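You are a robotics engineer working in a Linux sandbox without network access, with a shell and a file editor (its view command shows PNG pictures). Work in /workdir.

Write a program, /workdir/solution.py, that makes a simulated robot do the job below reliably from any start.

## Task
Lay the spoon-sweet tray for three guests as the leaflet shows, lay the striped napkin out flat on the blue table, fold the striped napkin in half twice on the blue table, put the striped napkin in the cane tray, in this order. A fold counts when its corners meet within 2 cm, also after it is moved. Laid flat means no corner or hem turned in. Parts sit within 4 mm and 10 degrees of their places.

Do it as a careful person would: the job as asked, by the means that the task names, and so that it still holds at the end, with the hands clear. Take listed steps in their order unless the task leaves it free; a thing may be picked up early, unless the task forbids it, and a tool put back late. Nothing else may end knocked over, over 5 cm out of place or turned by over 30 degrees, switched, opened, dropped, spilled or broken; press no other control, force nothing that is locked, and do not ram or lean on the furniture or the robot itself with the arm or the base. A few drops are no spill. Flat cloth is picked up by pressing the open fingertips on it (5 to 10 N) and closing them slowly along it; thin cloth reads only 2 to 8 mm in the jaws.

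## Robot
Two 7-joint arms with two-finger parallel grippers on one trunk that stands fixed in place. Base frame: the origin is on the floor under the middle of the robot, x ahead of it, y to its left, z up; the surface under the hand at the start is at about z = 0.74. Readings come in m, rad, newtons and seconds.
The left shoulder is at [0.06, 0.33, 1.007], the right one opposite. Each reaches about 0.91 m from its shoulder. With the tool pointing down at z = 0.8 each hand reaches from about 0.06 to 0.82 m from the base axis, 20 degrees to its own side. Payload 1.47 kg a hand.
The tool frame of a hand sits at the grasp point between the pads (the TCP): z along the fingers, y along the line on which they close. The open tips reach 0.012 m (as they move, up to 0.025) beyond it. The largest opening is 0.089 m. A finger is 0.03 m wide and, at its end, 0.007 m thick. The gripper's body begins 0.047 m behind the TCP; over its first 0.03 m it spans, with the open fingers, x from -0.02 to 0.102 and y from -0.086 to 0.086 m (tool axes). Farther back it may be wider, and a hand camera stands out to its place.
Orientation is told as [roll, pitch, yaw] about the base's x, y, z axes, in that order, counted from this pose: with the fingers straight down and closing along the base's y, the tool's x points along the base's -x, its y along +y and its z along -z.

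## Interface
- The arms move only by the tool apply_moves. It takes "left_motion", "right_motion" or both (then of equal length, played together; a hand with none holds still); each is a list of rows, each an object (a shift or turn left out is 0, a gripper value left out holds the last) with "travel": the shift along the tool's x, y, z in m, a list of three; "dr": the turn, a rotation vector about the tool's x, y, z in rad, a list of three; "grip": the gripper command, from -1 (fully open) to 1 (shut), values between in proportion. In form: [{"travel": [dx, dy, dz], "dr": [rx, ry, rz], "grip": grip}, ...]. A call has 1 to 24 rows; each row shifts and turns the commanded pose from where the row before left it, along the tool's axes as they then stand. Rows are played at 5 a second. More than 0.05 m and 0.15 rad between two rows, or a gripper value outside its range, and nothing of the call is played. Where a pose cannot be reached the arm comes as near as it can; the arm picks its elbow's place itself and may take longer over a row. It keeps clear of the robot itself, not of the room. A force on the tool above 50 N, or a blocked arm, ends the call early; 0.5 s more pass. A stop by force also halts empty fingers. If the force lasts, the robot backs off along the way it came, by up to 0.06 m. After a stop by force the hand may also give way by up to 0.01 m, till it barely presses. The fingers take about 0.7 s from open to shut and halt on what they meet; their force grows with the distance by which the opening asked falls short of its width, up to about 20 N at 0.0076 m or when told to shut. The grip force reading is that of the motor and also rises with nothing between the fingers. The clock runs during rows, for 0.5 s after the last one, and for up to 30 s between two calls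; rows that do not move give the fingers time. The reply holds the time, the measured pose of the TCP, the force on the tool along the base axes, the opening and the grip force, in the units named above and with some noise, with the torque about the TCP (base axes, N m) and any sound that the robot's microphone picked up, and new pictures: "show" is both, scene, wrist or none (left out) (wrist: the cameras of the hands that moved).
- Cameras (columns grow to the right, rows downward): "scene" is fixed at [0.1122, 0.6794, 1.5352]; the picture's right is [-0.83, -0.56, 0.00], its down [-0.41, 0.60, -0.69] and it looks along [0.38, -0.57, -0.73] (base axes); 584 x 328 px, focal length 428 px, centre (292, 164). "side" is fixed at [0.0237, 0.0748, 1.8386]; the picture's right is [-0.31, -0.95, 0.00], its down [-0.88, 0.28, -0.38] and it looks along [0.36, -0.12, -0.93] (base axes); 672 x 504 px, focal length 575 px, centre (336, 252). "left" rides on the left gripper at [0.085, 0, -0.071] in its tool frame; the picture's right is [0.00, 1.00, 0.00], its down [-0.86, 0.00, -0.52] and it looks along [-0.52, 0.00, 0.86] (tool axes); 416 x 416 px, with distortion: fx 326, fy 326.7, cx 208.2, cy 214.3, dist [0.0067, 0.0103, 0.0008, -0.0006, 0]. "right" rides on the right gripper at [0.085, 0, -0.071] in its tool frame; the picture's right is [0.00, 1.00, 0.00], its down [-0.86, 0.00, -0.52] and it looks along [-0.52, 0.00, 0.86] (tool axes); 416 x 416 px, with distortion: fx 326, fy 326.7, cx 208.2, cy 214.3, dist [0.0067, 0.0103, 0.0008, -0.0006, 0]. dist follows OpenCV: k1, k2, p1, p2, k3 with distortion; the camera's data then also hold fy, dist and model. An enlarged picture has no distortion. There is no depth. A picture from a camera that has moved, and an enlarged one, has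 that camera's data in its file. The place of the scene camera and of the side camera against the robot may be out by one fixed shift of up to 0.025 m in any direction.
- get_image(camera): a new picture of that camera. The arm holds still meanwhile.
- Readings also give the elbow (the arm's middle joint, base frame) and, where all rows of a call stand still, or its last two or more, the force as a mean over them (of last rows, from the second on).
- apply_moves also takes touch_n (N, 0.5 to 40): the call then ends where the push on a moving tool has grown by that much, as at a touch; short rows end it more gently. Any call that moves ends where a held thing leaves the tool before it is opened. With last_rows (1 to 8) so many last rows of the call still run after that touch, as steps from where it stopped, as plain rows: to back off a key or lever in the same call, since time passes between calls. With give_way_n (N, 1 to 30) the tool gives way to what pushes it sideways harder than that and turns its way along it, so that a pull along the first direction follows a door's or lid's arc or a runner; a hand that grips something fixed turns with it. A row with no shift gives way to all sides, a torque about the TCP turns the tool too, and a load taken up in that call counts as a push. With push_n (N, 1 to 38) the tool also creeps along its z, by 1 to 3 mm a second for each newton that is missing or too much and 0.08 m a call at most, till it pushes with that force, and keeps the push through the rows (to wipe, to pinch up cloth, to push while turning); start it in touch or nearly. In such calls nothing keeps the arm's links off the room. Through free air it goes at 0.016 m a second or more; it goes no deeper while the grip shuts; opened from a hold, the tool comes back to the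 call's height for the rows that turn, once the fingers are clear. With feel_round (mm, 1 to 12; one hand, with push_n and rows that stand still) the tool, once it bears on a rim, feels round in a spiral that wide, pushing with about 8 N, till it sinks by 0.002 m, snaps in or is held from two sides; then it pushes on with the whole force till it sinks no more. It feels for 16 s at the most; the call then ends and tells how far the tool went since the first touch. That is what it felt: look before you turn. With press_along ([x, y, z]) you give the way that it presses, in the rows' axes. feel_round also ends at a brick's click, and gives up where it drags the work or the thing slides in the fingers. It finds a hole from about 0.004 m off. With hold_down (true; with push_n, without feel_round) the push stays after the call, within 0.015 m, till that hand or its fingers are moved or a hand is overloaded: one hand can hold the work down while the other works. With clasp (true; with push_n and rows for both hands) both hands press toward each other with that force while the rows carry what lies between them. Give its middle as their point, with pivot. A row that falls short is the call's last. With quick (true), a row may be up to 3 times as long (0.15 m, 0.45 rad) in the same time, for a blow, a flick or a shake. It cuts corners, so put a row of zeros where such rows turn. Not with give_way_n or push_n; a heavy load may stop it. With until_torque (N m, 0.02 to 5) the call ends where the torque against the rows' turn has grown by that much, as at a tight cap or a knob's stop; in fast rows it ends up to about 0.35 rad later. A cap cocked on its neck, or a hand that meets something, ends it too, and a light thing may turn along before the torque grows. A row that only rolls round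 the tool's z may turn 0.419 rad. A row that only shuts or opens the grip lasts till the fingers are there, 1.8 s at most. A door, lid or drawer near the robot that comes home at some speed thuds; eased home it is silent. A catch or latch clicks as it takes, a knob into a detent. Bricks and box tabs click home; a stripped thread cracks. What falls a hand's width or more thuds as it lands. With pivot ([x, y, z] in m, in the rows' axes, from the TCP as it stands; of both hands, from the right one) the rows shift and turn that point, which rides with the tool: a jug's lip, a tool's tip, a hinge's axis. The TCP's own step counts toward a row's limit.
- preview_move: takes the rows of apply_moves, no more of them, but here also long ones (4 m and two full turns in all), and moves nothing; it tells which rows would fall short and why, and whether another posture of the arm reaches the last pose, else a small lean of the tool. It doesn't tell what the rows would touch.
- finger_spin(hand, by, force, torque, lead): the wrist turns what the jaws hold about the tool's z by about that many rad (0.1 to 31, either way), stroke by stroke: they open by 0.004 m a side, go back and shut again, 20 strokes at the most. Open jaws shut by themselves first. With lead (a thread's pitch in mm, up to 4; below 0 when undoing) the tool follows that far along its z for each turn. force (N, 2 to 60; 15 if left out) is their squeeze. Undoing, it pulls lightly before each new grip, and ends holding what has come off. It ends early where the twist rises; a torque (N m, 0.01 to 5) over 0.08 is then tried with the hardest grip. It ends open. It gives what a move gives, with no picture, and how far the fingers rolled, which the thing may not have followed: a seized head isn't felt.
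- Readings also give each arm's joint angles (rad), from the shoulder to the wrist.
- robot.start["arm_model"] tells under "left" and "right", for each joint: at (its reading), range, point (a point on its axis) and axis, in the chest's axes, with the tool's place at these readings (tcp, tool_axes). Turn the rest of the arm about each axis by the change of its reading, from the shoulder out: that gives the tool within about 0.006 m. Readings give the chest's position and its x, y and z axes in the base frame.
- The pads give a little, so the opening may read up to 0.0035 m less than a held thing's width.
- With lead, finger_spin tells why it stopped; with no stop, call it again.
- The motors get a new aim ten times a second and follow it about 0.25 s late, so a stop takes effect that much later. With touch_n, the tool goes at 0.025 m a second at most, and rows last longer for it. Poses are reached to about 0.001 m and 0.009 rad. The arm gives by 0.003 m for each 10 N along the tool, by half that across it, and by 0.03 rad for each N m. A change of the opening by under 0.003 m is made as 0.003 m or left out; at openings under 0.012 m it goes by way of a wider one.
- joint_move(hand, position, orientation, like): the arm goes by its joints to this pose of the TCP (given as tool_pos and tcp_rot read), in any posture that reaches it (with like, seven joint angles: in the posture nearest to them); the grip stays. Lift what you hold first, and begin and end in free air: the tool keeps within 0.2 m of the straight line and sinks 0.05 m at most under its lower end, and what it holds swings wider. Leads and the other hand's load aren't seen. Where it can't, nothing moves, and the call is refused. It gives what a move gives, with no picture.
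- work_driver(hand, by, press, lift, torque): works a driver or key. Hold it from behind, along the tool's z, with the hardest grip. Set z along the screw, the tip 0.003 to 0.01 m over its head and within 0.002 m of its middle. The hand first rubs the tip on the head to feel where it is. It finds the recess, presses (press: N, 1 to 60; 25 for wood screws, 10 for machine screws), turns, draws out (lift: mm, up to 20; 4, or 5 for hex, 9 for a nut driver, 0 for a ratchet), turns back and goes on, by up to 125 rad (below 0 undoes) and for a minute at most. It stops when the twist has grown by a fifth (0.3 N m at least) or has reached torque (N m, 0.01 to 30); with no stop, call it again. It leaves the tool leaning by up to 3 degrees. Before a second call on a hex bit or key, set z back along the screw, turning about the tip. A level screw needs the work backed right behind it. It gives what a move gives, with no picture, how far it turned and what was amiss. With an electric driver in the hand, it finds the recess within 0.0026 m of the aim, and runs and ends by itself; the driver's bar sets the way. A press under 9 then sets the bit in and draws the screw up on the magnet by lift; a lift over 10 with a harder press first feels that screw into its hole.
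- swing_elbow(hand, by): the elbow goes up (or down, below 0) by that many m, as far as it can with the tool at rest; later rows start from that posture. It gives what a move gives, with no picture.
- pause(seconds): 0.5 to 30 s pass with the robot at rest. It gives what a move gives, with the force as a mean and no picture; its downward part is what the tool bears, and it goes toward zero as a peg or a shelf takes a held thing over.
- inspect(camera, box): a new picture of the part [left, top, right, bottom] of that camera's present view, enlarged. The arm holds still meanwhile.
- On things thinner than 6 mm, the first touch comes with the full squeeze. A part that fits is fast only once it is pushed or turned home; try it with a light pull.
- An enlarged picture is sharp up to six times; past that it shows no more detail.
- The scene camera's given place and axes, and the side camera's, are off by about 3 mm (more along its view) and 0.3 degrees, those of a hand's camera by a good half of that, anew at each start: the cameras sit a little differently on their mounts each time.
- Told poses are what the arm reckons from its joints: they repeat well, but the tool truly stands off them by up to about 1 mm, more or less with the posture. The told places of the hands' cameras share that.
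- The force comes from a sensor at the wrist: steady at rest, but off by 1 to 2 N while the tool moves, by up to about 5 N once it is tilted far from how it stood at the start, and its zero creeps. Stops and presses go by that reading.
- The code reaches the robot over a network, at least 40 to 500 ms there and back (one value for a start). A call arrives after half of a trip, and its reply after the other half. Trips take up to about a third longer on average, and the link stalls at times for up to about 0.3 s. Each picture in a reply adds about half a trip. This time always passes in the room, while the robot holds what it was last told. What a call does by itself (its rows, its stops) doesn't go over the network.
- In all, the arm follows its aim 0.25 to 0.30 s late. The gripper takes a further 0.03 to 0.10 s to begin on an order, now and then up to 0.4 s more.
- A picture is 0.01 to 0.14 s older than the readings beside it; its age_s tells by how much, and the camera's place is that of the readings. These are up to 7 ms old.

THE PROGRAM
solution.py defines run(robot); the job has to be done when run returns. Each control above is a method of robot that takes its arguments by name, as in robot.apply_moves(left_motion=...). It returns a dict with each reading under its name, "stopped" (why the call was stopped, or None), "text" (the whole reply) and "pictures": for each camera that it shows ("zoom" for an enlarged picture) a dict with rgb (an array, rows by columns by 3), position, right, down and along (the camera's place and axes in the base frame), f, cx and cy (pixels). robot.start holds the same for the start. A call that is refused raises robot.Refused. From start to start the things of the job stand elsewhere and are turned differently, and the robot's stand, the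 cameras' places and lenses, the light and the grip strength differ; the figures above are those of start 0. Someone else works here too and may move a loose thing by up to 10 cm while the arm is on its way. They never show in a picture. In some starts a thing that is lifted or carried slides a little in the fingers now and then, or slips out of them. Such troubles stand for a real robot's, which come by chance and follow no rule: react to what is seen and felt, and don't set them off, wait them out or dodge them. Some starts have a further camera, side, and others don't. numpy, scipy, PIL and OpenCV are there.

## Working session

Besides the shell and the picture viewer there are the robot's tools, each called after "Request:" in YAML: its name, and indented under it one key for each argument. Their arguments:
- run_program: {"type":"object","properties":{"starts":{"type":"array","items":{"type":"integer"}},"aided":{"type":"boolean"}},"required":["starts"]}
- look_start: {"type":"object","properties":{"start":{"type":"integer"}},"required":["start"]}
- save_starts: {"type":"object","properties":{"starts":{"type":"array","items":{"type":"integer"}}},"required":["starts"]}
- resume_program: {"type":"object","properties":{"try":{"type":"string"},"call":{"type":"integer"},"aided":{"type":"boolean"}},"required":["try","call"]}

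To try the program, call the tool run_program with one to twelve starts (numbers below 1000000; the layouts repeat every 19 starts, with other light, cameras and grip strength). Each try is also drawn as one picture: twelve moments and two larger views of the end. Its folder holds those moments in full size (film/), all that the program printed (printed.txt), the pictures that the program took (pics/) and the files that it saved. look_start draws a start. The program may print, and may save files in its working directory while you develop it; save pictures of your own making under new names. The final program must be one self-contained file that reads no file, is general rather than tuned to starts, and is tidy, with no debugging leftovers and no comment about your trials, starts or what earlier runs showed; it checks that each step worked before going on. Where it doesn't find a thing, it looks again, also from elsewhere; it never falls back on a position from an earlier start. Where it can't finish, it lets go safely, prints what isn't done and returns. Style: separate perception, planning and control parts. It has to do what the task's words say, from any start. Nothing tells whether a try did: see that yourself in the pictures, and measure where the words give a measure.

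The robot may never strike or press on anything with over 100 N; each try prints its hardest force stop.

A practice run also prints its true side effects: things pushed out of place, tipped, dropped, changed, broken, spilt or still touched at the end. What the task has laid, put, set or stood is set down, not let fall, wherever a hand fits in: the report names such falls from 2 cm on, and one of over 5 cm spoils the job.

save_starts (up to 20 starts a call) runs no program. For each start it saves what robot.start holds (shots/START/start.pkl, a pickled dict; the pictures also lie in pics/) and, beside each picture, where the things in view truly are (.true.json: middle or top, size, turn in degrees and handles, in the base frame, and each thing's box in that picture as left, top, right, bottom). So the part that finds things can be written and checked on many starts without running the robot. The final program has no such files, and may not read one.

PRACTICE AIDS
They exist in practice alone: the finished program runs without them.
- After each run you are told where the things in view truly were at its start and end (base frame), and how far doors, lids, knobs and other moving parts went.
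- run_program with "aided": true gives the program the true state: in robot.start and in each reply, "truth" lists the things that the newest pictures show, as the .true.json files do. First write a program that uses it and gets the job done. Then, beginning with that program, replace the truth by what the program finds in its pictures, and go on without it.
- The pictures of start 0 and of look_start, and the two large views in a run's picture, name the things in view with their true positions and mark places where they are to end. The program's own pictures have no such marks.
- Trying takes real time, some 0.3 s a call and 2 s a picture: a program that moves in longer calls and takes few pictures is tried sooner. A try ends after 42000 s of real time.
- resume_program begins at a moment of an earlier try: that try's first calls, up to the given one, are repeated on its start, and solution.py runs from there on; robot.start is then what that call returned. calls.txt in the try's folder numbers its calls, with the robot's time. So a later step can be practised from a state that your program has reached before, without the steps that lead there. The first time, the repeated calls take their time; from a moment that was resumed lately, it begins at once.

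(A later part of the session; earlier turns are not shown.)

```bash
cd /workdir/dev; cat p3b_napkin.py
```

```text
FINGERTIP = patch(np.linspace(-0.014, 0.014, 15), np.linspace(0.0005, 0.0065, 4))
STOW_OPENING = 0.06
TIP_LENGTH = 0.025


@dataclass
class Style:
    """A way to pinch: a light push well inside the edge takes the top layer alone, a firm one takes all.
    `cover` is the share of each fingertip that lies on the cloth; `turn` turns the jaws from across a hem to along it."""
    opening: float
    push: float
    cover: float = 1.0
    inset: float = 0.0
    turn: float = 0.0


PLAIN = Style(0.038, 6, 0.55)
OTHER_STYLES = [Style(0.038, 3, inset=0.004), Style(0.038, 4, 0.5, turn=np.pi / 2), Style(0.05, 10, inset=0.012),
                Style(0.044, 3, inset=0.025)]
FOLD_STYLES = [Style(0.044, 7), Style(0.05, 20)]


def plan_site(table, solids):
    """Where the napkin can lie flat with room round it and in reach of both hands."""
    ground, grid = Grid((0.05, -0.75), (0.95, 0.55), 0.002), Grid((0.3, -0.5), (0.7, 0.3), 0.004)
    free = 0.01 - table.gap(ground.xy)
    for solid in solids:
        free = np.minimum(free, solid.gap(ground.xy) - 0.2 * np.clip(solid.lift + solid.kind.height - 0.04, 0, 0.12))
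    steps, best = np.linspace(-0.5, 0.5, 14) * NAPKIN_SIDE, None
    for yaw in np.arange(-0.4, 0.7, 0.05):
        site = Thing(NAPKIN, np.zeros(2), yaw)
        room = ground.read(free, grid.xy[:, :, None] + site.outward(patch(steps, steps))).min(-1)
        reach = np.ones(grid.shape)
        for hand, end in itertools.product(HANDS, (-1, 1)):
            out = np.linalg.norm(grid.xy + site.outward((end * 0.13, SIDE[hand] * 0.12)) - SHOULDER[hand][:2], axis=-1)
            reach = np.minimum(reach, np.minimum(0.70 - out, out - 0.24))
        merit = np.minimum(room, 0.03) + 0.05 * room + 0.2 * np.minimum(reach, 0.1) + np.minimum(reach, 0.02) - 0.02 * abs(yaw)
        cell = np.unravel_index(merit.argmax(), grid.shape)
        if best is None or merit[cell] > best[0]:
            best = merit[cell], Thing(NAPKIN, grid.xy[cell], yaw)
    return best[1]


def overview_pose(hand, spot, distance, turn=0.0):
    """A pose that looks straight down on a spot, or at a slant where that is out of reach."""
    yaw = bearing(spot - SHOULDER[hand][:2]) + np.pi + turn
    poses = [viewing_pose(lifted(spot, 0), distance, yaw, slant, 0.1) for slant in (0.1, 0.0, 0.2, -0.1, 0.3, -0.2, -0.35)]
    return max(poses, key=lambda pose: min(reach_margin(hand, pose), 0.02))


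def plan_shift(basket, site, table, solids):
    """The shortest way to slide the cane tray well clear of the napkin's site."""
    shifts = [length * heading(angle) for length in np.arange(0, 0.3, 0.01) for angle in np.arange(-2.4, -0.4, 0.15)]

    def room(shift):
        edge = np.vstack([Thing(BASKET, basket.xy + part * shift, basket.yaw).corners() for part in (0.5, 1.0)])
        return min(site.gap(edge[len(edge) // 2:]).min() - 0.08, 2 * (0.03 - table.gap(edge).max()),
                   0.66 - dist(basket.xy + shift, SHOULDER["right"][:2]),
                   *(solid.gap(edge).min() - 0.01 for solid in solids), 0.0)

    return max(shifts, key=room)


def rim_grasp(basket, shift, solids):
    """The pose with the jaws astride a wall of the cane tray that is best in reach before and after a shift."""
    def merit(pose):
        ends = [pose, pose.moved(shift)]
        return (min(*(reach_margin("right", end) for end in ends), 0.04) - 0.03 * abs(unit(pose.xy - basket.xy) @ turn2(np.pi / 2) @ unit(shift))
                + min(clearance(ends, hand_points(0.03), solids).min(), 0.02))

    return max((Pose(lifted(basket.xy + 0.092 * heading(wall), 0.037), wall + turn)
                for wall in basket.yaw + np.arange(4) * np.pi / 2 for turn in (-np.pi / 2, np.pi / 2)), key=merit)


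def fingertips_at(hand, xy, height, yaw, lean=(0.0, 0.0)):
    """The pose with the shut fingertips at a point, leaning along the arm as far as its reach asks for."""
    out, best = unit(xy - SHOULDER[hand][:2]), None
    for extra in sorted(np.linspace(-0.7, 0.7, 15), key=abs) if height > 0.03 else (0.0,):
        pose = Pose([0, 0, 0], yaw, lean + extra * out)
        pose = pose.at(lifted(xy, height) - TIP_LENGTH * pose.R[:, 2])
        margin = reach_margin(hand, pose)
        if best is None or margin > best[0]:
            best = margin, pose
        if margin > 0.02:
            break
    return best[1]


@dataclass
class Line:
    """The level line between the hands' fingertips. Its yaw is the way ahead, with the left hand on the left;
    `tilt` leans the fingers that way. A line without span is one hand's place."""
    middle: np.ndarray
    yaw: float
    span: float
    height: float = 0.0
    tilt: float = 0.0

    @staticmethod
    def between(left, right):
        return Line((left + right) / 2, bearing(left - right) - np.pi / 2, dist(left, right))

    def end(self, hand):
        return self.middle + SIDE[hand] * self.span / 2 * heading(self.yaw + np.pi / 2)

    def pose(self, hand, turn):
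        return fingertips_at(hand, self.end(hand), self.height, self.yaw + turn, self.tilt * heading(self.yaw))


def hoist(first, last):
    """Lines that lead from the table up to where the cloth hangs, rising before they go across."""
    return [Line(first.middle + (last.middle - first.middle) * t ** 1.5, first.yaw + (last.yaw - first.yaw) * t ** 1.5,
                 first.span, first.height + (last.height - first.height) * np.sin(t * np.pi / 2))
            for t in np.linspace(0, 1, 7)[1:]]


def drape(last, way, length, run, glide=0.05):
    """Lines along which cloth of a length, hanging from the hands, is drawn onto the table in the way ahead (1)
    or back (-1). It is moving that way before its lower edge touches, and is then drawn on by `run`."""
    steps = [(length + run - 0.015 + glide, length + 0.014, 0.0), (length + run - 0.015, length - 0.008, 0.1),
             (0.035, 0.035, 1.0), (0.0, last.height + 0.012, 1.0), (0.0, last.height, 1.0)]
    return [Line(last.middle - way * back * heading(last.yaw), last.yaw, last.span, height, part * last.tilt)
            for back, height, part in steps]


@dataclass
class Pinch:
    """Where open jaws press on the cloth, and how the hand moves while they shut."""
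    xy: np.ndarray
    closing: np.ndarray
    style: Style
    shift: np.ndarray = (0.0, 0.0)


def pinch_near(cloth, xy, closing, style):
    """The spot nearest to a point at which both open fingertips lie on the cloth."""
    spots = xy + patch(*[np.arange(-0.07, 0.07, 0.0015)] * 2)
    axes = np.array([turn2(np.pi / 2) @ closing, closing])
    tips = [spots[:, None] + side * (FINGERTIP + (0, style.opening / 2)) @ axes for side in (-1, 1)]
    covered = np.min([(cloth.grid.read(cloth.inside, tip) > style.inset).mean(1) for tip in tips], 0)
    return spots[(np.linalg.norm(spots - xy, axis=1) + np.maximum(style.cover - covered, 0)).argmin()]


@dataclass
class Carry:
    """Cloth is pinched, taken up along some lines and laid down along others; `turns` are the tools' yaws on a line."""
    pinches: dict
    turns: dict
    up: list
    down: list
    margin: float

    def start_pose(self, hand):
        return Pose(lifted(self.pinches[hand].xy, TIP_LENGTH), bearing(self.pinches[hand].closing) + np.pi / 2)

    def poses(self, lines):
        return {hand: [line.pose(hand, turn) for line in lines] for hand, turn in self.turns.items()}


def plan_carry(pinches, first, up, down, solids):
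    """Turns each tool the way round that leaves the most room to its joints, to the things about and to the other arm."""
    options, best = {hand: [] for hand in pinches}, None
    for (hand, pinch), sign in itertools.product(pinches.items(), (1, -1)):
        turn = bearing(sign * pinch.closing) + np.pi / 2 - first.yaw
        poses = [Pose(lifted(pinch.xy, TIP_LENGTH), first.yaw + turn)] + [line.pose(hand, turn) for line in up + down]
        twists = np.array([arm_posture(hand, pose)[2] for pose in poses])
        swept = poses[:1] + [a.mix(b, t) for a, b in zip(poses, poses[1:]) for t in np.arange(1, 0, -0.03 / max(dist(a.p, b.p), 0.03))]
        margin = min(*(reach_margin(hand, pose) for pose in poses), 2 - np.abs(np.diff(twists)).max(initial=0),
                     clearance(swept, hand_points(pinch.style.opening), solids).min() + 0.005)
        options[hand].append((replace(pinch, closing=sign * pinch.closing), turn, poses, margin, np.abs(twists - np.pi).max()))
    for choice in itertools.product(*options.values()):
        chosen, turns, tracks, margins, twists = zip(*choice)
        apart = [arms_apart(dict(zip(pinches, poses))) - 0.004 for poses in zip(*tracks) if len(poses) == 2]
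        margin = min([*margins, *apart])
        merit = min(margin, 0.015) - 0.001 * sum(twists)
        if best is None or merit > best[0]:
            best = merit, Carry(dict(zip(pinches, chosen)), dict(zip(pinches, turns)), up, down, margin)
    return best[1]


def plan_tug(cloth, tip, style, hanging, site, solids):
    """One hand draws a tip of the napkin across its site: low over the table, or with a length of it hanging."""
    across = turn2(np.pi / 2) @ tip.outward
    pinch, carries = Pinch(pinch_near(cloth, tip.xy, across, replace(style, cover=style.cover ** 2)), across, style), []
    first = Line(pinch.xy, bearing(tip.outward), 0.0)
    for swing, radius in itertools.product((1.1, 1.4, 0.7, 1.8, 0.0, -0.7, -1.4, -1.8, 2.4, -2.4), (0.14, 0.1)):
        last = Line(site.xy + radius * heading(first.yaw + swing), first.yaw + (1 if hanging else 0.6) * swing, 0.0, 0.006)
        down = drape(last, 1, hanging, 0.0) if hanging else [replace(last, height=0.025), last]
        up = hoist(first, down[0]) if hanging else [replace(first, height=0.025)]
        carries.append(plan_carry({"right": pinch}, first, up, down, solids))
        if carries[-1].margin > 0.008:
            break
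    return max(carries, key=lambda carry: carry.margin)


def plan_spreading(cloth, left, right, style, site, solids):
    """Both hands take two tips, let the napkin hang from them, and draw it onto its site."""
    chord, pinches, carries = Line.between(left.xy, right.xy), {}, []
    way = -np.sign((cloth.centre - chord.middle) @ heading(chord.yaw))
    for hand, tip in zip(HANDS, (left, right)):
        inward = -way * heading(chord.yaw + way * SIDE[hand] * style.turn)
        pinches[hand] = Pinch(pinch_near(cloth, tip.xy, inward, style), inward, style, inward * style.opening / 2)
    first = Line.between(*(pinches[hand].xy + pinches[hand].shift for hand in HANDS))
    hanging = NAPKIN_SIDE - style.opening * np.cos(style.turn) - style.inset - 0.005
    for run, aside in ((0.04, 0.0), (0.02, 0.0), (0.0, 0.0), (0.0, 0.025)):
        last = Line(site.outward((way * (hanging - NAPKIN_SIDE / 2), aside)), first.yaw + wrap(site.yaw - first.yaw), first.span, 0.004)
        down = drape(last, way, hanging, run)
        widest = [replace(line, span=NAPKIN_SIDE + 0.006) for line in down]
        carries.append(plan_carry(pinches, first, hoist(first, down[0]), widest, solids))
        if carries[-1].margin > 0.008:
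            break
    return max(carries, key=lambda carry: carry.margin)


@dataclass
class Stroke:
    """Shut fingertips press on the cloth and shift it."""
    hand: str
    start: Pose
    shift: np.ndarray

    def poses(self):
        return [self.start.moved(part * self.shift) for part in (0.0, 0.5, 1.0)]


def plan_smoothing(cloth, flaw, site, solids):
    """One hand rests just inside a flaw while the other draws the napkin from under it by a far corner.
    The first hand makes room for that by a stroke the other way. Gives both strokes, or None."""
    corners = cloth.rectangle(SHAPES[0]).outward(patch((-1, 1), (-1, 1)) * (NAPKIN_SIDE / 2 - 0.03))
    rest, options = flaw.xy - 2 * flaw.depth * flaw.outward, []
    for corner in corners:
        corner = pinch_near(cloth, corner, flaw.outward, Style(0.0, 0, inset=0.008))
        way = unit(corner - rest)
        if -way @ flaw.outward < 0.65:
            continue
        pull = (2 * flaw.depth + 0.012) / (-way @ flaw.outward)
        lead = np.clip((cloth.centre - site.xy) @ way + pull / 2, 0, pull)
        for hands, rest_turn, draw_turn in itertools.product((HANDS, HANDS[::-1]), (-2, 2, -1, 1, -3, 3), range(0, 8, 2)):
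            resting = Stroke(hands[0], Pose(lifted(rest, TIP_LENGTH), bearing(flaw.outward) + rest_turn * np.pi / 4), -lead * way)
            drawing = Stroke(hands[1], Pose(lifted(corner - lead * way, TIP_LENGTH), bearing(way) + draw_turn * np.pi / 4), pull * way)
            margin = min(*(reach_margin(stroke.hand, pose) for stroke in (resting, drawing) for pose in stroke.poses()),
                         *(clearance(stroke.poses(), hand_points(0.0), solids).min() for stroke in (resting, drawing)),
                         *(arms_apart(dict(zip(hands, (pose, drawing.start)))) - 0.004 for pose in resting.poses()))
            if margin > 0:
                options.append((min(margin, 0.02) - 0.005 * (rest_turn % 2) - 0.03 * way @ flaw.outward, resting, drawing))
    return max(options, key=lambda option: option[0])[1:] if options else None


def edge_merit(cloth, a, b):
    """How likely two tips are the ends of one of the napkin's hems."""
    length, ahead = dist(a.xy, b.xy), turn2(np.pi / 2) @ unit(b.xy - a.xy)
    across = (cloth.outline - a.xy) @ ahead
    beyond = min(across.max(), -across.min())
    if length < 0.12:
        return -np.inf
    return (sum(tip.likeness + 0.5 * min(tip.turn, 1.4) for tip in (a, b)) - 25 * beyond
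            - 6 * max(NAPKIN_SIDE - 0.005 - length, 0) - 30 * max(length - NAPKIN_SIDE - 0.012, 0))


def fold_pinches(line, style):
    return {hand: Pinch(line.end(hand), heading(line.yaw), style) for hand in HANDS}


def plan_fold(cloth, style, site, table, solids, tilt):
    """Both hands pinch up the ends of a middle line, let the halves hang together, and draw them onto the table:
    on the left of the site, where both hands reach, and turned so that they can take the next middle line."""
    corners, options, best = cloth.corners(), [], None
    middles = (corners + np.roll(corners, -1, 0)) / 2
    for k in range(4):
        first, length = Line.between(middles[k], middles[k - 2]), dist(middles[k - 1], middles[k - 3]) / 2
        if first.span < 2.4 * length and abs(wrap(first.yaw - site.yaw)) < 2.2:
            first.span -= 0.016 if first.span > 0.75 * NAPKIN_SIDE else 0.008
            if plan_carry(fold_pinches(first, style), first, [], [], solids).margin > -0.005:
                options += [(first, length, *choice) for choice in itertools.product(
                    np.linspace(-1.75, 1.75, 15), (-1, 1), (0.06, 0.1, 0.02), (1.0, 0.7))]
    for first, length, swing, way, aside, part in sorted(options, key=lambda o: abs(o[2]) + 8 * (1 - o[5]) + 10 * abs(o[4] - 0.06)):
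        half = Thing(Kind("napkin", (length / 2, first.span / 2 + 0.008), 0.0, 0.0), site.outward((0, aside)), first.yaw + swing)
        margin = min(-table.gap(half.corners()).max() - 0.005, *(solid.gap(half.corners()).min() - 0.01 for solid in solids))
        if first.span > 0.75 * NAPKIN_SIDE and margin > 0:
            lines = [Line(half.xy, half.yaw + turn, length - 0.008) for turn in (-np.pi / 2, np.pi / 2)]
            margin = max(plan_carry(fold_pinches(line, style), line, [], [], solids).margin for line in lines) - 0.005
        if best and margin < min(best.margin, 0.01):
            continue
        hanging, raised = length - style.opening / 2, replace(first, height=0.1)
        last = Line(half.outward((way * (hanging - length / 2), 0)), half.yaw, first.span - 0.003, 0.008, -way * tilt * part)
        down = drape(last, way, hanging, OPT["run"], OPT["glide"])
        carry = plan_carry(fold_pinches(first, style), first, [raised] + hoist(raised, down[0])[1::2], down, solids)
        carry.margin = min(carry.margin, margin)
        if best is None or carry.margin > best.margin:
            best = carry
        if best.margin > 0.008:
            break
    return best


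def plan_stowing(cloth, spine, basket, solids):
    """One hand ploughs up the middle of the last fold's spine, which lies in a known way from the napkin's middle,
    and draws the napkin into the cane tray."""
    box = cloth.box()
    yaw = spine + wrap(box.yaw - spine, np.pi / 2)
    ahead, hanging, carries = heading(yaw), NAPKIN_SIDE / 2 + 0.003 - STOW_OPENING, []
    hem = (cloth.outline - box.xy) @ np.array([ahead, heading(yaw + np.pi / 2)]).T
    edge = box.xy + hem[np.abs(hem[:, 1]) < 0.015, 0].max() * ahead
    pinch = Pinch(edge + (0.003 - STOW_OPENING / 2) * ahead, -ahead, Style(STOW_OPENING, 8), -ahead * STOW_OPENING / 2)
    first = Line(pinch.xy + pinch.shift, yaw, 0.0)
    for turn in sorted(wrap(basket.yaw - yaw, np.pi / 2) + np.arange(-2, 3) * np.pi / 2, key=abs):
        last = Line(basket.xy + (hanging - NAPKIN_SIDE / 4 + 0.008) * heading(yaw + turn), yaw + turn, 0.0, 0.01)
        down = drape(last, 1, hanging + 0.005, 0.02)
        up = [replace(first, height=0.05), replace(first, height=0.14), replace(down[0], height=0.14)]
        carries.append(plan_carry({"right": pinch}, first, up, down, solids))
    return max(carries, key=lambda carry: min(carry.margin, 0.01))


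def plan_fetching(stripes, basket, site, solids):
    """One hand lifts the napkin out of the cane tray by any part, and draws it onto its site."""
    xy = basket.outward(np.clip(basket.inward(stripes.xy), -0.04, 0.04))
    first = Line(xy, bearing(site.xy - xy), 0.0)
    down = drape(Line(site.xy + 0.08 * heading(first.yaw), first.yaw, 0.0, 0.006), 1, 0.18, 0.0)
    pinch = Pinch(xy, heading(basket.yaw), Style(0.05, 10))
    return plan_carry({"right": pinch}, first, [replace(first, height=0.25)], down, [solid for solid in solids if solid is not basket])
```

```bash
cd /workdir/dev; cat p6_napkin.py p9_run.py xg.py
```

```text
OPT = dict(tilt=0.5, rounds=22, run=0.02, glide=0.05, brake=2.5, draw=14, again=False)
import random


class NapkinFolder:
    """Spreads the napkin, folds it twice and lays it in the cane tray."""

    def __init__(self, bench):
        self.bench, self.arms, self.scene = bench, bench.arms, bench.scene
        self.site = self.basket_home = self.spine = None
        self.last_held, self.last_share, self.stalls, self.smoothings = [], None, 0, 0

    def tidy_away(self):
        self.make_room()
        try:
            self.fold_and_stow()
        finally:
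            persist("the cane tray is not back in its place", self.slide_basket, self.basket_home)

    def fold_and_stow(self):
        """Goes on from each shape that looks right, and back to spreading from any other."""
        folds = 0
        for _ in range(OPT['rounds']):
            cloth = self.view()
            try:
                if not cloth.lies_folded(folds):
                    folds = 0
                    self.flatten(cloth)
                elif folds < 2:
                    self.fold(cloth, FOLD_STYLES[folds])
                    folds += 1
                elif OPT['again']:
                    folds = 0
                    self.stow(cloth)
                    note('ALL DONE')
                    self.fetch(stripes_in(self.find_basket(), self.scene))
                else:
                    return self.stow(cloth)
            except Setback as setback:
                note('SETBACK', setback)
                continue
        raise Trouble("the napkin is not " + ("laid flat and folded", "folded twice", "in the cane tray")[folds])

    def make_room(self):
        """Chooses where the napkin is to lie, and slides the cane tray away from there for the time being."""
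        bench, scene = self.bench, self.scene
        bench.take_turn("right")
        bench.calibrate("right", scene.basket)
        others = [solid for solid in scene.solids() if solid is not scene.basket]
        self.site, self.basket_home = plan_site(scene.table, others), scene.basket.xy.copy()
        note('SITE', self.site.xy, self.site.yaw)
        aside = scene.basket.xy + plan_shift(scene.basket, self.site, scene.table, others)
        persist("the cane tray is in the napkin's way", self.slide_basket, aside)

    def find_basket(self):
        bench, scene = self.bench, self.scene
        bench.take_turn("right")
        bench.travel("right", overview_pose("right", scene.basket.xy, 0.33), MAX_OPENING)
        view = bench.look("right")
        if not scene.refresh(view, scene.basket):
            bench.survey()
            raise Setback("the cane tray is not where it was")
        return view

    def slide_basket(self, goal):
        arms, bench, basket = self.arms, self.bench, self.scene.basket
        for _ in range(3):
            self.find_basket()
            basket = self.scene.basket
            shift = goal - basket.xy
            if np.linalg.norm(shift) < 0.012:
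                return
            grasp = rim_grasp(basket, shift, [solid for solid in self.scene.solids() if solid is not basket])
            bench.travel("right", grasp.at_height(0.08), 0.022)
            arms.go("right", grasp.at_height(0.055))
            if arms.go("right", grasp, touch_n=5) == "done":
                arms.set_opening(["right"], 0.0, rows=4)
                note('RIM', arms.opening("right"), shift)
                if arms.opening("right") > 0.003:
                    arms.go("right", arms.pose("right").moved(shift), speed=0.1)
                    basket.xy = basket.xy + arms.pose("right").xy - grasp.xy
                arms.set_opening(["right"], 0.016)
            arms.go("right", arms.pose("right").at_height(0.09))
        raise Setback("it does not follow the hand")

    def view(self):
        """Looks down on the napkin, from other places again until all of it is in the picture."""
        bench, scene = self.bench, self.scene
        for turn in (0.0, 0.0, 0.7, -0.7, 0.0):
            bench.take_turn("right")
            bench.travel("right", overview_pose("right", scene.napkin, 0.46, turn), MAX_OPENING)
            self.arms.unwind("right")
            cloth = Cloth([bench.look("right")], Grid.around(scene.napkin, 0.3, 0.001), scene)
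            if cloth.found:
                scene.napkin = cloth.centre
            else:
                bench.survey()
            if cloth.whole:
                note('CLOTH', cloth, self.arms.robot.n)
                return cloth
        raise Trouble("the napkin is not to be seen in full")

    def touch_down(self, hand):
        """Lowers the fingertips until they touch close over the table."""
        for _ in range(3):
            self.arms.go(hand, self.arms.pose(hand).at_height(0.015), speed=0.02, touch_n=2)
            if self.arms.pose(hand).height < TIP_LENGTH + 0.007:
                break

    def work_jaws(self, shifts, opening, push, rows):
        """Opens or shuts jaws that press on the table, while the hands shift over it."""
        arms = self.arms
        for hand in shifts:
            self.touch_down(hand)
        ramps = {hand: np.linspace(grip_command(arms.opening(hand)), grip_command(opening), rows + 1)[1:] for hand in shifts}
        steps = {hand: [*(shift @ arms.pose(hand).R[:2, :2] / rows).tolist(), 0.0] for hand, shift in shifts.items()}
        arms.play({hand: [STILL] * int(push / 5 + 1) + [{"grip": float(grip), "travel": steps[hand]} for grip in ramp]
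                   for hand, ramp in ramps.items()}, push_n=push)

    def come_over(self, cloth, poses, opening):
        """Brings the hands close over poses on the cloth, if it still lies as it was seen."""
        hands = sorted(poses, reverse=True)
        for hand in hands:
            self.bench.travel(hand, poses[hand].at_height(0.13 if reach_margin(hand, poses[hand]) > 0.02 else 0.075), opening)
        if cloth and not cloth.agrees_with(self.bench.look(hands[0]), self.scene):
            raise Setback("it was moved")
        self.arms.follow({hand: [poses[hand].at_height(0.042)] for hand in hands}, speed=0.12)

    def pinch_up(self, cloth, carry, thickness=0.0006):
        """Pinches the cloth where a carry begins."""
        arms, hands, style = self.arms, list(carry.pinches), next(iter(carry.pinches.values())).style
        self.come_over(cloth, {hand: carry.start_pose(hand) for hand in hands}, style.opening)
        self.work_jaws({hand: pinch.shift for hand, pinch in carry.pinches.items()}, 0.0, style.push, 8)
        for _ in range(3):
            unshut = [hand for hand in hands if arms.squeeze(hand) < 10]
            if unshut:
                arms.set_opening(unshut, 0.0, rows=3, push_n=style.push)
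        note('PINCH', *['%s%.1f' % (hand[0], 1000 * arms.opening(hand)) for hand in hands], carry.margin, style)
        if min(arms.opening(hand) for hand in hands) < thickness:
            self.undo_pinches(carry)
            raise Setback("the jaws missed it")

    def undo_pinches(self, carry):
        """Opens the jaws on the table, so that the cloth between the fingers lies flat again."""
        shifts = {hand: -turn2(self.arms.pose(hand).yaw - carry.start_pose(hand).yaw) @ pinch.shift
                  for hand, pinch in carry.pinches.items()}
        self.work_jaws(shifts, next(iter(carry.pinches.values())).style.opening, 3, 6)
        self.rise(shifts)

    def rise(self, hands):
        self.arms.follow({hand: [self.arms.pose(hand).moved(up=0.07)] for hand in hands}, speed=0.15)

    def trace(self, carry, lines, speed=0.15):
        """Takes the hands along lines, also on from where a call ended early."""
        ways = carry.poses(lines)
        lead = next(iter(ways))
        while ways[lead]:
            outcome = self.arms.follow(ways, speed)
            if outcome in ("done", "blocked"):
                break
            note('TRACE', outcome)
            nearest = np.argmin([dist(pose.p, self.arms.pose(lead).p) for pose in ways[lead]])
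            ways = {hand: way[max(nearest, 1):] for hand, way in ways.items()}

    def stretch(self, carry):
        """Draws the hands apart until the hem between them is taut, and gives the span at which it just is not."""
        arms = self.arms
        arms.follow(carry.poses(carry.down[:1]), speed=0.012, touch_n=2)
        tips = [arms.pose(hand).p + TIP_LENGTH * arms.pose(hand).R[:, 2] for hand in HANDS]
        taut = (arms.force("right") - arms.force("left")) @ unit(tips[0] - tips[1]) / 2
        note('SPAN', carry.up[-1].span, dist(*tips), taut)
        return dist(*tips) - 0.003 - 0.001 * np.clip(taut, 0, 10)

    def flatten(self, cloth):
        """Smooths a flaw out of a napkin that is nearly flat, and spreads any other."""
        flaw = cloth.flaw(SHAPES[0])
        if cloth.share > 0.88 and flaw.depth < 0.045 and self.smoothings < 5:
            strokes = plan_smoothing(cloth, flaw, self.site, self.scene.solids())
            if strokes:
                self.smoothings += 1
                note('SMOOTH', flaw, strokes)
                return self.smooth(cloth, *strokes)
        self.spread(cloth)

    def stroke(self, hand, shift, push, **options):
        self.touch_down(hand)
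        rows = self.arms.rows({hand: [self.arms.pose(hand).moved(shift)]}, 0.03)[hand]
        self.arms.play({hand: [STILL] * 3 + rows[:ROWS_PER_CALL - 3]}, push_n=push, **options)

    def smooth(self, cloth, resting, drawing):
        self.come_over(cloth, {stroke.hand: stroke.start for stroke in (resting, drawing)}, 0.0)
        if np.linalg.norm(resting.shift) > 0.005:
            self.stroke(resting.hand, resting.shift, 10)
            self.arms.go(resting.hand, self.arms.pose(resting.hand).moved(up=0.005))
        self.stroke(resting.hand, (0.0, 0.0), OPT['brake'], hold_down=True)
        self.stroke(drawing.hand, drawing.shift, OPT['draw'])
        self.rise(HANDS)

    def spread(self, cloth):
        """Lays the napkin out by two of its tips, or else by one. Where that brings no gain, the pinch is varied."""
        first, self.smoothings = self.last_share is None, 0
        self.stalls = 0 if first or cloth.share > min(self.last_share + 0.06, 0.85) else self.stalls + 1
        self.last_share = cloth.share
        style = random.choice(OTHER_STYLES + [PLAIN] * (self.stalls > 2)) if self.stalls else PLAIN
        carry = None if first or (self.stalls > 1 and random.random() < 0.25) else self.choose_spreading(cloth, style)
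        if carry:
            self.pinch_up(cloth, carry)
            self.last_held = [carry.down[-1].end(hand) for hand in HANDS]
            self.trace(carry, carry.up, 0.18)
            span = self.stretch(carry)
            self.trace(carry, [replace(line, span=span) for line in carry.down])
        else:
            tip = max(cloth.tips(), key=lambda tip: min(tip.turn, 1.0) + 2 * tip.likeness * (not first) - 8 * dist(tip.xy, (0.2, 0.0)))
            carry = plan_tug(cloth, tip, style, 0.3 if self.stalls > 1 or cloth.share < 0.3 else 0.0, self.site, self.scene.solids())
            note('TUG', tip, carry.down[0], carry.margin)
            self.pinch_up(cloth, carry)
            self.last_held = []
            self.trace(carry, carry.up + carry.down, 0.15)
        self.undo_pinches(carry)
        self.scene.napkin = self.site.xy

    def choose_spreading(self, cloth, style):
        """The carry by the likeliest hem that both hands reach, rather not the one that was held last."""
        def merit(pair):
            again = sum(any(dist(tip.xy, spot) < 0.07 for spot in self.last_held) for tip in pair)
            return edge_merit(cloth, *pair) - 0.3 * again

        pairs = [pair for pair in itertools.permutations(cloth.tips(), 2) if merit(pair) > -0.5
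                 and abs(wrap(Line.between(pair[0].xy, pair[1].xy).yaw - self.site.yaw)) < 2.1]
        for left, right in sorted(pairs, key=merit, reverse=True):
            carry = plan_spreading(cloth, left, right, style, self.site, self.scene.solids())
            note('EDGE', left, right, merit((left, right)), carry.margin)
            if carry.margin > -0.002:
                return carry

    def fold(self, cloth, style):
        arms, carry = self.arms, plan_fold(cloth, style, self.site, self.scene.table, self.scene.solids(), OPT['tilt'])
        if not carry:
            self.spread(cloth)
            raise Setback("it lies out of reach")
        note('FOLD', carry.up[0], carry.down[-1], carry.margin)
        self.pinch_up(cloth, carry)
        self.trace(carry, carry.up + carry.down, 0.12)
        arms.set_opening(HANDS, 0.014, rows=3)
        arms.follow({hand: [pose.at(pose.p - 0.035 * pose.R[:, 2]), pose.at(pose.p - 0.05 * pose.R[:, 2] + 0.06 * UP)]
                     for hand, pose in zip(HANDS, map(arms.pose, HANDS))}, speed=0.1)
        self.spine = bearing(carry.down[-1].middle - carry.down[0].middle)
        self.scene.napkin, self.last_held, self.last_share, self.smoothings = self.site.xy, [], 1.0, 0

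    def stow(self, cloth):
        scene = self.scene

        def planned():
            return plan_stowing(cloth, self.spine, scene.basket, [solid for solid in scene.solids() if solid is not scene.basket])

        self.find_basket()
        carry = planned()
        note('STOW', carry.down[-1], carry.margin)
        self.pinch_up(cloth, carry, 0.003)
        self.trace(carry, carry.up, 0.1)
        before = scene.basket.xy
        hanging = Thing(Kind("napkin", (0.03, 0.07), 0.0, 0.1), carry.up[-1].middle, carry.up[-1].yaw, 0.04)
        scene.refresh(self.bench.look("right"), scene.basket, [hanging], least_shift=0.012)
        if dist(before, scene.basket.xy) > 0:
            carry = planned()
            self.trace(carry, carry.up[-1:], 0.1)
        self.trace(carry, carry.down, 0.1)
        self.undo_pinches(carry)
        stripes = stripes_in(self.find_basket(), scene)
        note('SNAP stowed', self.arms.robot.n, stripes and (stripes.kind.half, scene.basket.inward(stripes.xy)))
        if not lies_stowed(stripes, scene.basket):
            self.fetch(stripes)
            raise Setback("it does not lie folded in the cane tray")

    def fetch(self, stripes):
        """Takes the napkin back to its site, if it lies on the cane tray."""
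        if stripes:
            carry = plan_fetching(stripes, self.scene.basket, self.site, self.scene.solids())
            self.pinch_up(None, carry)
            self.trace(carry, carry.up + carry.down)
            self.undo_pinches(carry)


def run(robot):
    bench = Bench(robot)
    try:
        bench.survey()
        TrayLayer(bench).lay()
        NapkinFolder(bench).tidy_away()
    except Trouble as trouble:
        print("Not done:", trouble)
    for hand in HANDS:
        bench.park(hand)

_view = NapkinFolder.view
def _vary(self):
    c = _view(self)
    OPT.update(brake=random.choice((1.5, 2.5, 4)), draw=random.choice((12, 18)), glide=random.choice((0.05, 0.09)), run=random.choice((0.02, 0.045)))
    FOLD_STYLES[1] = random.choice([Style(0.05, 20), Style(0.044, 20), Style(0.055, 14), Style(0.05, 28)])
    note('OPT', *['%s=%s' % (k, OPT[k]) for k in ('brake', 'draw', 'glide', 'run')])
    return c
NapkinFolder.view = _vary
def run(robot):
    random.seed(ticket()); OPT.update(rounds=24, again=True)
    B = Bench(robot); B.survey()
    try: TrayLayer(B).lay()
    except Trouble as t: note('TROUBLE', t)
    note('TRAY DONE', robot.n); robot.tag = 'cloth'
    try: NapkinFolder(B).tidy_away()
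    except Trouble as t: note('TROUBLE', t)
    for hand in HANDS: B.park(hand)
```

```bash
cd /workdir/dev; cat p4_control.py p5_tray.py
```

```text
# ======================================================================================
# Control
# ======================================================================================

ROW_TIME = 0.2
ROWS_PER_CALL = 24
ROW_TURN = 0.14
STILL = {"travel": [0.0, 0.0, 0.0]}


def grip_command(opening):
    return float(np.clip(1 - 2 * opening / MAX_OPENING, -1, 1))


class Arms:
    """Moves the hands along straight stretches and keeps the newest readings."""

    def __init__(self, robot):
        self.robot = robot
        self.readings = robot.start

    def pose(self, hand):
        p = np.array(self.readings[hand + "_tool_pos"])
        R = Rotation.from_euler("xyz", self.readings[hand + "_tcp_rot"]).as_matrix() @ TOOL_DOWN
        last_joint = self.readings[hand + "_joint angles"][6] * (1 if hand == "left" else -1)
        return Pose.from_axes(p, R, bearing(p - 0.2 * R[:, 2] - SHOULDER[hand]) + np.pi + last_joint)

    def opening(self, hand):
        return self.readings[hand + "_width"]

    def squeeze(self, hand):
        return self.readings[hand + "_grip_force"]

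    def force(self, hand):
        return np.array(self.readings[hand + "_ft_force"])

    def play(self, rows, **options):
        """Plays rows and tells how the call ended: done, touch, lost, short or blocked."""
        self.readings = self.robot.apply_moves(**{hand + "_motion": r for hand, r in rows.items()}, **options)
        stopped = self.readings["stopped"]
        if stopped:
            return "touch" if "as was asked" in stopped else "lost" if "held" in stopped else "blocked"
        return "short" if "out of reach" in self.readings["text"] else "done"

    def rows(self, ways, speed, opening=None):
        """Rows of equal number that take each hand through its poses."""
        tracks = {hand: [self.pose(hand)] for hand in ways}
        for goals in zip(*ways.values()):
            goals = {hand: wound(hand, goal) for hand, goal in zip(ways, goals)}
            steps = 1
            for hand, b in goals.items():
                a = tracks[hand][-1]
                steps = max(steps, dist(a.p, b.p) / (speed * ROW_TIME),
                            (abs(b.yaw - a.yaw) + dist(a.lean, b.lean)) / ROW_TURN)
            steps = int(np.ceil(steps))
            for hand, b in goals.items():
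                a = tracks[hand][-1]
                tracks[hand] += [a.mix(b, (i + 1) / steps) for i in range(steps)]
        grip = {} if opening is None else {"grip": grip_command(opening)}
        return {hand: [dict(grip, travel=(a.R.T @ (b.p - a.p)).tolist(),
                            dr=Rotation.from_matrix(a.R.T @ b.R).as_rotvec().tolist())
                       for a, b in zip(track, track[1:])] for hand, track in tracks.items()}

    def follow(self, ways, speed=0.22, opening=None, **options):
        rows = self.rows(ways, speed, opening)
        count = len(next(iter(rows.values())))
        for first in range(0, count, ROWS_PER_CALL):
            outcome = self.play({hand: r[first:first + ROWS_PER_CALL] for hand, r in rows.items()}, **options)
            if outcome != "done":
                return outcome
        return "done"

    def go(self, hand, *poses, **options):
        return self.follow({hand: poses}, **options)

    def settle(self, hand, pose, point=(0.0, 0.0, 0.0), tolerance=0.0004):
        """Takes out what the joints' friction leaves of a move, judged at a point that rides with the tool."""
        for _ in range(4):
            now = self.pose(hand)
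            off = pose.p + pose.R @ point - now.p - now.R @ point
            if np.linalg.norm(off * [1, 1, 0.3]) < tolerance:
                break
            self.go(hand, now.at(now.p + off))

    def set_opening(self, hands, opening, rows=2, **options):
        """Opens or shuts the jaws evenly over a number of rows."""
        ramps = {hand: np.linspace(grip_command(self.opening(hand)), grip_command(opening), rows + 1)[1:]
                 for hand in hands}
        return self.play({hand: [{"grip": float(g)} for g in ramp] for hand, ramp in ramps.items()}, **options)

    def rest(self, seconds=0.5):
        self.readings = self.robot.pause(seconds=seconds)

    def raise_elbow(self, hand):
        """Swings the elbow back over the line from shoulder to hand if it has drifted aside."""
        pose = self.pose(hand)
        ahead = unit((pose.p - 0.247 * pose.R[:, 2] - SHOULDER[hand])[:2])
        elbow = np.array(self.readings[hand + "_elbow"]) - SHOULDER[hand]
        if abs(ahead[0] * elbow[1] - ahead[1] * elbow[0]) > 0.06:
            try:
                self.readings = self.robot.swing_elbow(hand=hand, by=0.15)
            except self.robot.Refused:
                pass

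    def unwind(self, hand):
        """Where the shoulder has wound up, brings it back with the hand staying where it is, high in free air."""
        joints, pose = list(self.readings[hand + "_joint angles"]), self.pose(hand)
        if abs(joints[2]) > 0.6:
            joints[:3] = -SIDE[hand] * bearing(arm_links(hand, pose)[0]), 0.0, 0.0
            joints[4] = 0.0
            try:
                self.readings = self.robot.joint_move(hand=hand, position=self.readings[hand + "_tool_pos"],
                                                      orientation=self.readings[hand + "_tcp_rot"], like=joints)
            except self.robot.Refused:
                pass
            note('UNWIND', hand, self.readings[hand + "_joint angles"])

    def picture(self, hand):
        return self.robot.get_image(camera=hand)["pictures"][hand]


class Setback(Exception):
    """An attempt that failed in a way that another one may mend."""


def persist(complaint, step, *arguments, attempts=6):
    """Repeats a step after each setback, and gives up with the complaint in the end."""
    for _ in range(attempts):
        try:
            return step(*arguments)
        except Setback as setback:
            note('SETBACK', setback)
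            reason = setback
    raise Trouble(f"{complaint}: {reason}")


class Bench:
    """The arms, their cameras and the scene: looking, and getting about."""

    def __init__(self, robot):
        self.arms, self.scene = Arms(robot), Scene()
        self.mounts = {hand: np.zeros(6) for hand in HANDS}
        self.tints = {hand: TABLE_TINT for hand in HANDS}
        self.calibrated = set()

    def look(self, hand):
        arms = self.arms
        view = View(arms.picture(hand), hand, arms.pose(hand), arms.opening(hand), self.mounts[hand], self.tints[hand])
        self.tints[hand] = view.tint
        return view

    def travel(self, hand, goal, opening=None, load=np.zeros((0, 3)), solids=None):
        """Takes a hand, with the points of its load, over whatever stands in between."""
        start = self.arms.pose(hand)
        body = np.vstack([hand_points(self.arms.opening(hand) if opening is None else opening), load])
        route = plan_route(hand, start, goal, body, self.scene.solids() if solids is None else solids)
        if opening is not None and route[0].height > start.height + 0.005:
            self.arms.go(hand, route[0])
        outcome = self.arms.go(hand, *route, opening=opening)
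        if outcome == "short":
            self.arms.raise_elbow(hand)
            outcome = self.arms.go(hand, *route[-2:])
        return outcome

    def park(self, hand):
        if dist(self.arms.pose(hand).p, PARKED[hand].p) > 0.02:
            self.travel(hand, PARKED[hand])
        self.arms.unwind(hand)

    def take_turn(self, hand):
        """Clears the table for one hand."""
        self.park(HANDS[hand == "left"])

    def survey(self):
        """Looks the whole table over with both hands, from other places again while something is missing."""
        arms = self.arms
        arms.follow({hand: [arms.pose(hand).at_height(0.36)] for hand in HANDS})
        arms.follow({hand: [survey_pose(hand, SURVEY_SPOTS[hand][0], 0.1)] for hand in HANDS}, opening=MAX_OPENING)
        for shift, slant in ((0.0, 0.1), (0.06, -0.1)):
            views = []
            for hand in HANDS:
                arms.raise_elbow(hand)
                for spot in SURVEY_SPOTS[hand]:
                    arms.go(hand, survey_pose(hand, np.add(spot, shift), slant))
                    views.append(self.look(hand))
                arms.go(hand, PARKED[hand])
            if self.scene.survey(views):
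                break
        note('survey', [(t.kind.name, t.xy, round(t.yaw, 2), round(getattr(t, 'match', 0), 2)) for t in self.scene.standing()])
        return views

    def calibrate(self, hand, tray):
        """Finds how a hand's camera truly sits, from views of a tray with the tool turned on the spot."""
        if hand in self.calibrated:
            return
        views = []
        for pose in calibration_poses(hand, tray, self.scene.solids()):
            self.travel(hand, pose, MAX_OPENING)
            view, before = self.look(hand), tray.xy
            if self.scene.refresh(view, tray):
                views = (views if dist(before, tray.xy) < 0.009 else []) + [view.without(self.scene.upright())]
        if len(views) >= 3:
            found = fit(views, tray, (0.008, 0.004, 0.002, 0.002), mount=self.mounts[hand])
            tray.xy, tray.yaw = found.xy, found.yaw
            self.calibrated.add(hand)
            note('mount', hand, self.mounts[hand] * 1000, found.score)


HOVER = 0.095
PROBES = [np.array(step) * (0.0016, 0.002) for step in sorted(
    itertools.product(range(-4, 5), range(-2, 3)), key=lambda step: np.hypot(step[0], 1.7 * step[1]))][:23]


@dataclass
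class Hold:
    """A part in the jaws: where its foot and its outline are in the tool's frame."""
    part: Thing
    plan: Transfer
    grasp: Pose
    foot: np.ndarray
    outline: np.ndarray


class TrayLayer:
    """Sets the jar, the glasses, the dishes and the forks into the serving tray."""

    def __init__(self, bench):
        self.bench, self.arms, self.scene = bench, bench.arms, bench.scene

    def lay(self):
        for kind in (JAR, GLASS, DISH):
            for place in POCKETS[kind.name]:
                persist(f"a {kind.name} is not in its pocket", self.seat_part, kind, place)
        for slot in self.fork_order():
            persist("a fork is not in the rack", self.stand_fork, slot)

    def fork_order(self):
        """The rack's slots, beginning farthest from the camera, so that no fork hides the next slot."""
        scene = self.scene
        plan = plan_transfer(scene.block_fork(SLOTS[1]), scene.rack_fork(SLOTS[1]), scene.solids())
        return sorted(SLOTS, key=lambda slot: -scene.rack_fork(slot).xy @ heading(plan.place.yaw))

    def seat_part(self, kind, place):
        scene = self.scene
        parts = [part for part in scene.loose if part.kind is kind]
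        if not parts:
            self.bench.survey()
            raise Setback("it is not to be seen")
        part = min(parts, key=lambda part: (part.lift == 0, dist(part.xy, scene.tray.xy)))
        hold = self.pick(part, lambda: part, lambda: scene.seat(kind, place))
        scene.loose.remove(part)
        self.put(hold, lambda: scene.seat(kind, place))
        found = scene.seat(kind, place)
        seen = scene.refresh(self.bench.look(hold.plan.hand), found)
        note('SEATED', kind.name, (found.xy - scene.seat(kind, place).xy) * 1000, seen)
        if seen and dist(found.xy, scene.seat(kind, place).xy) > 0.004:
            scene.loose.append(found)
            raise Setback("it does not sit in it")
        scene.seated.append((kind, place))

    def stand_fork(self, slot):
        scene = self.scene
        if not scene.forks_in_block:
            raise Trouble("a fork is not in the rack: none is left in the block")
        source = min(scene.forks_in_block, key=lambda slot: (slot == SLOTS[1], scene.block_fork(slot).xy[0]))
        hold = self.pick(scene.block, lambda: scene.block_fork(source), lambda: scene.rack_fork(slot))
        scene.forks_in_block.remove(source)
        self.put(hold, lambda: scene.rack_fork(slot))
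        scene.forks_in_rack.append(slot)
        view = self.bench.look(hold.plan.hand)

    def hover_over(self, mark, part, goal):
        """Plans a part's transfer and brings the open hand over it, again if a close look shows things moved."""
        bench, scene = self.bench, self.scene
        grip = GRIPS[part().kind.name]
        for _ in range(4):
            plan = plan_transfer(part(), goal(), scene.solids())
            note('PLAN', part().kind.name, plan)
            planned = [thing.xy for thing in scene.standing()]
            bench.take_turn(plan.hand)
            bench.calibrate(plan.hand, scene.tray)
            bench.travel(plan.hand, plan.pick.moved(up=HOVER), grip.opening(grip.room_before))
            view = bench.look(plan.hand)
            if not scene.refresh(view, mark):
                bench.survey()
                raise Setback("it is not where it was")
            for thing in scene.loose:
                if thing is not mark and dist(thing.xy, mark.xy) < 0.15 and view.sees(thing.corners()) > 0.8:
                    scene.refresh(view, thing)
            if max(dist(xy, thing.xy) for xy, thing in zip(planned, scene.standing())) < 0.012:
                return plan
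        raise Setback("it is never found where it was last seen")

    def pick(self, mark, part, goal):
        """Grips a part, whose place follows from the `mark`; `part` and `goal` tell where they are now."""
        arms, plan = self.arms, self.hover_over(mark, part, goal)
        part, hand = part(), plan.hand
        grip = GRIPS[part.kind.name]
        yaw = plan.pick.yaw + (wrap(part.yaw - plan.pick.yaw, np.pi) if part.kind is FORK else 0)
        grasp = grasp_pose(part, yaw, plan.tilt)
        above = grasp.moved(up=part.kind.height - grip.tips_at + 0.006)
        arms.go(hand, above)
        arms.settle(hand, above, tolerance=0.001)
        if arms.go(hand, grasp, touch_n=8) != "done":
            arms.go(hand, grasp.moved(up=HOVER))
            raise Setback("the fingers met something")
        arms.settle(hand, grasp)
        arms.set_opening([hand], max(grip.width - 0.009, 0), rows=5)
        if not grip.holds(arms.opening(hand)):
            self.let_go(hand, grip.opening(grip.room_before))
            raise Setback("the jaws missed it")
        grasp = arms.pose(hand)
        return Hold(part, plan, grasp, (lifted(part.xy, part.lift) - grasp.p) @ grasp.R * [1, 0, 1],
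                    (part.corners() - grasp.p) @ grasp.R)

    def let_go(self, hand, opening):
        arms = self.arms
        arms.set_opening([hand], opening, rows=4)
        arms.go(hand, arms.pose(hand).moved(up=0.04), speed=0.08)
        arms.go(hand, arms.pose(hand).moved(up=HOVER - 0.04))

    def in_hand(self, hold):
        """The held part as it stands now."""
        pose = self.arms.pose(hold.plan.hand)
        foot = pose.p + pose.R @ hold.foot
        return Thing(hold.part.kind, foot[:2], pose.yaw, foot[2] - TABLE_Z)

    def check_hold(self, hold):
        """Gives up a part that has left the jaws, and sets one back that has slid far in them."""
        hand = hold.plan.hand
        if not GRIPS[hold.part.kind.name].holds(self.arms.opening(hand)):
            self.arms.rest()
            if self.arms.squeeze(hand) > 4:
                self.put_back(hold)
            self.bench.survey()
            raise Setback("it slipped in the fingers")

    def held_over(self, hold, goal, height, offset=(0.0, 0.0)):
        """The pose that holds a part's foot at a height over its goal, offset along the tool's level axes."""
        yaw = hold.plan.place.yaw + (wrap(goal.yaw - hold.plan.place.yaw, np.pi) if goal.kind is FORK else 0)
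        pose = Pose([0, 0, 0], yaw, heading(yaw) * hold.plan.tilt)
        return pose.at(lifted(goal.xy + turn2(yaw) @ offset, height) - pose.R @ hold.foot)

    def aim(self, hold, goal, rim):
        """Holds a part over its goal as a close look shows it; looks from higher up if the tray is not there."""
        bench, scene, hand = self.bench, self.scene, hold.plan.hand
        for rise in (0.13, 0.2, None):
            bench.travel(hand, self.held_over(hold, goal(), rim + 0.06), load=hold.outline)
            self.check_hold(hold)
            landmark = scene.rack() if goal().kind is FORK else Thing(POCKET[goal().kind.name], goal().xy)
            if scene.align_tray(bench.look(hand), landmark, self.in_hand(hold)) or not rise:
                return
            bench.travel(hand, self.held_over(hold, goal(), rim + rise), load=hold.outline)
            scene.refresh(bench.look(hand), scene.tray, [self.in_hand(hold)], least_shift=0.008)

    def probe(self, hold, start, lowest):
        """Lowers a part from a pose until it touches. Gives its foot's height then, or None without a touch."""
        arms, hand = self.arms, hold.plan.hand
        touched = arms.go(hand, start, touch_n=5) != "done"
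        if not touched:
            arms.settle(hand, start, hold.foot)
            down = lowest - self.in_hand(hold).lift
            touched = arms.go(hand, arms.pose(hand).moved(up=down), speed=0.007, touch_n=3) != "done"
        return self.in_hand(hold).lift if touched else None

    def put(self, hold, goal):
        """Carries a part to its goal and lowers it, at places round about while it meets the rim.
        A part may have slid in the jaws, so a step between two touches tells the floor as well as its height does."""
        arms, hand, grip = self.arms, hold.plan.hand, GRIPS[hold.part.kind.name]
        rim, floor = RACK_TOP if hold.part.kind is FORK else CORK_TOP, goal().lift
        arms.go(hand, arms.pose(hand).moved(up=0.045), speed=0.08)
        self.check_hold(hold)
        offsets, touches, clear = list(PROBES), [], rim + 0.012
        for count in range(len(PROBES)):
            if not touches or count % 6 == 3:
                self.aim(hold, goal, rim)
            offset = offsets.pop(0)
            depth = self.probe(hold, self.held_over(hold, goal(), clear, offset), floor - 0.005)
            note('DOWN', hold.part.kind.name, count, offset * 1000, depth or 0.0)
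            self.check_hold(hold)
            if depth is None or depth > rim + 0.018:
                arms.go(hand, arms.pose(hand).moved(up=0.03), speed=0.05)
                offsets, touches = list(PROBES), []
                continue
            if depth < rim - 0.005 or any((rim - floor) / 2 < other - depth < rim - floor + 0.003 for other, _ in touches):
                return self.let_go(hand, grip.opening(grip.room_after))
            lower = [spot for other, spot in touches if depth - other > (rim - floor) / 2]
            offsets = lower[:1] + offsets
            touches = [(depth, offset)] + ([] if lower else touches)
            clear = depth + 0.004 + (rim - floor) * (depth < floor + 0.018)
            arms.go(hand, arms.pose(hand).moved(up=clear - depth), speed=0.05)
        self.put_back(hold)
        self.bench.survey()
        raise Setback("it does not go in")

    def put_back(self, hold):
        """Sets a part down where it was taken from."""
        part, hand, grip = hold.part, hold.plan.hand, GRIPS[hold.part.kind.name]
        self.arms.go(hand, self.arms.pose(hand).moved(up=0.04), speed=0.08)
        self.bench.travel(hand, hold.grasp.moved(up=0.06), load=hold.outline + (0, 0, 0.04))
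        self.probe(hold, hold.grasp.moved(up=0.035), part.lift - 0.005)
        self.let_go(hand, grip.opening(grip.room_after))
        if part.kind is FORK:
            self.scene.forks_in_block.insert(0, min(SLOTS, key=lambda slot: dist(self.scene.block.outward(slot), part.xy)))
```

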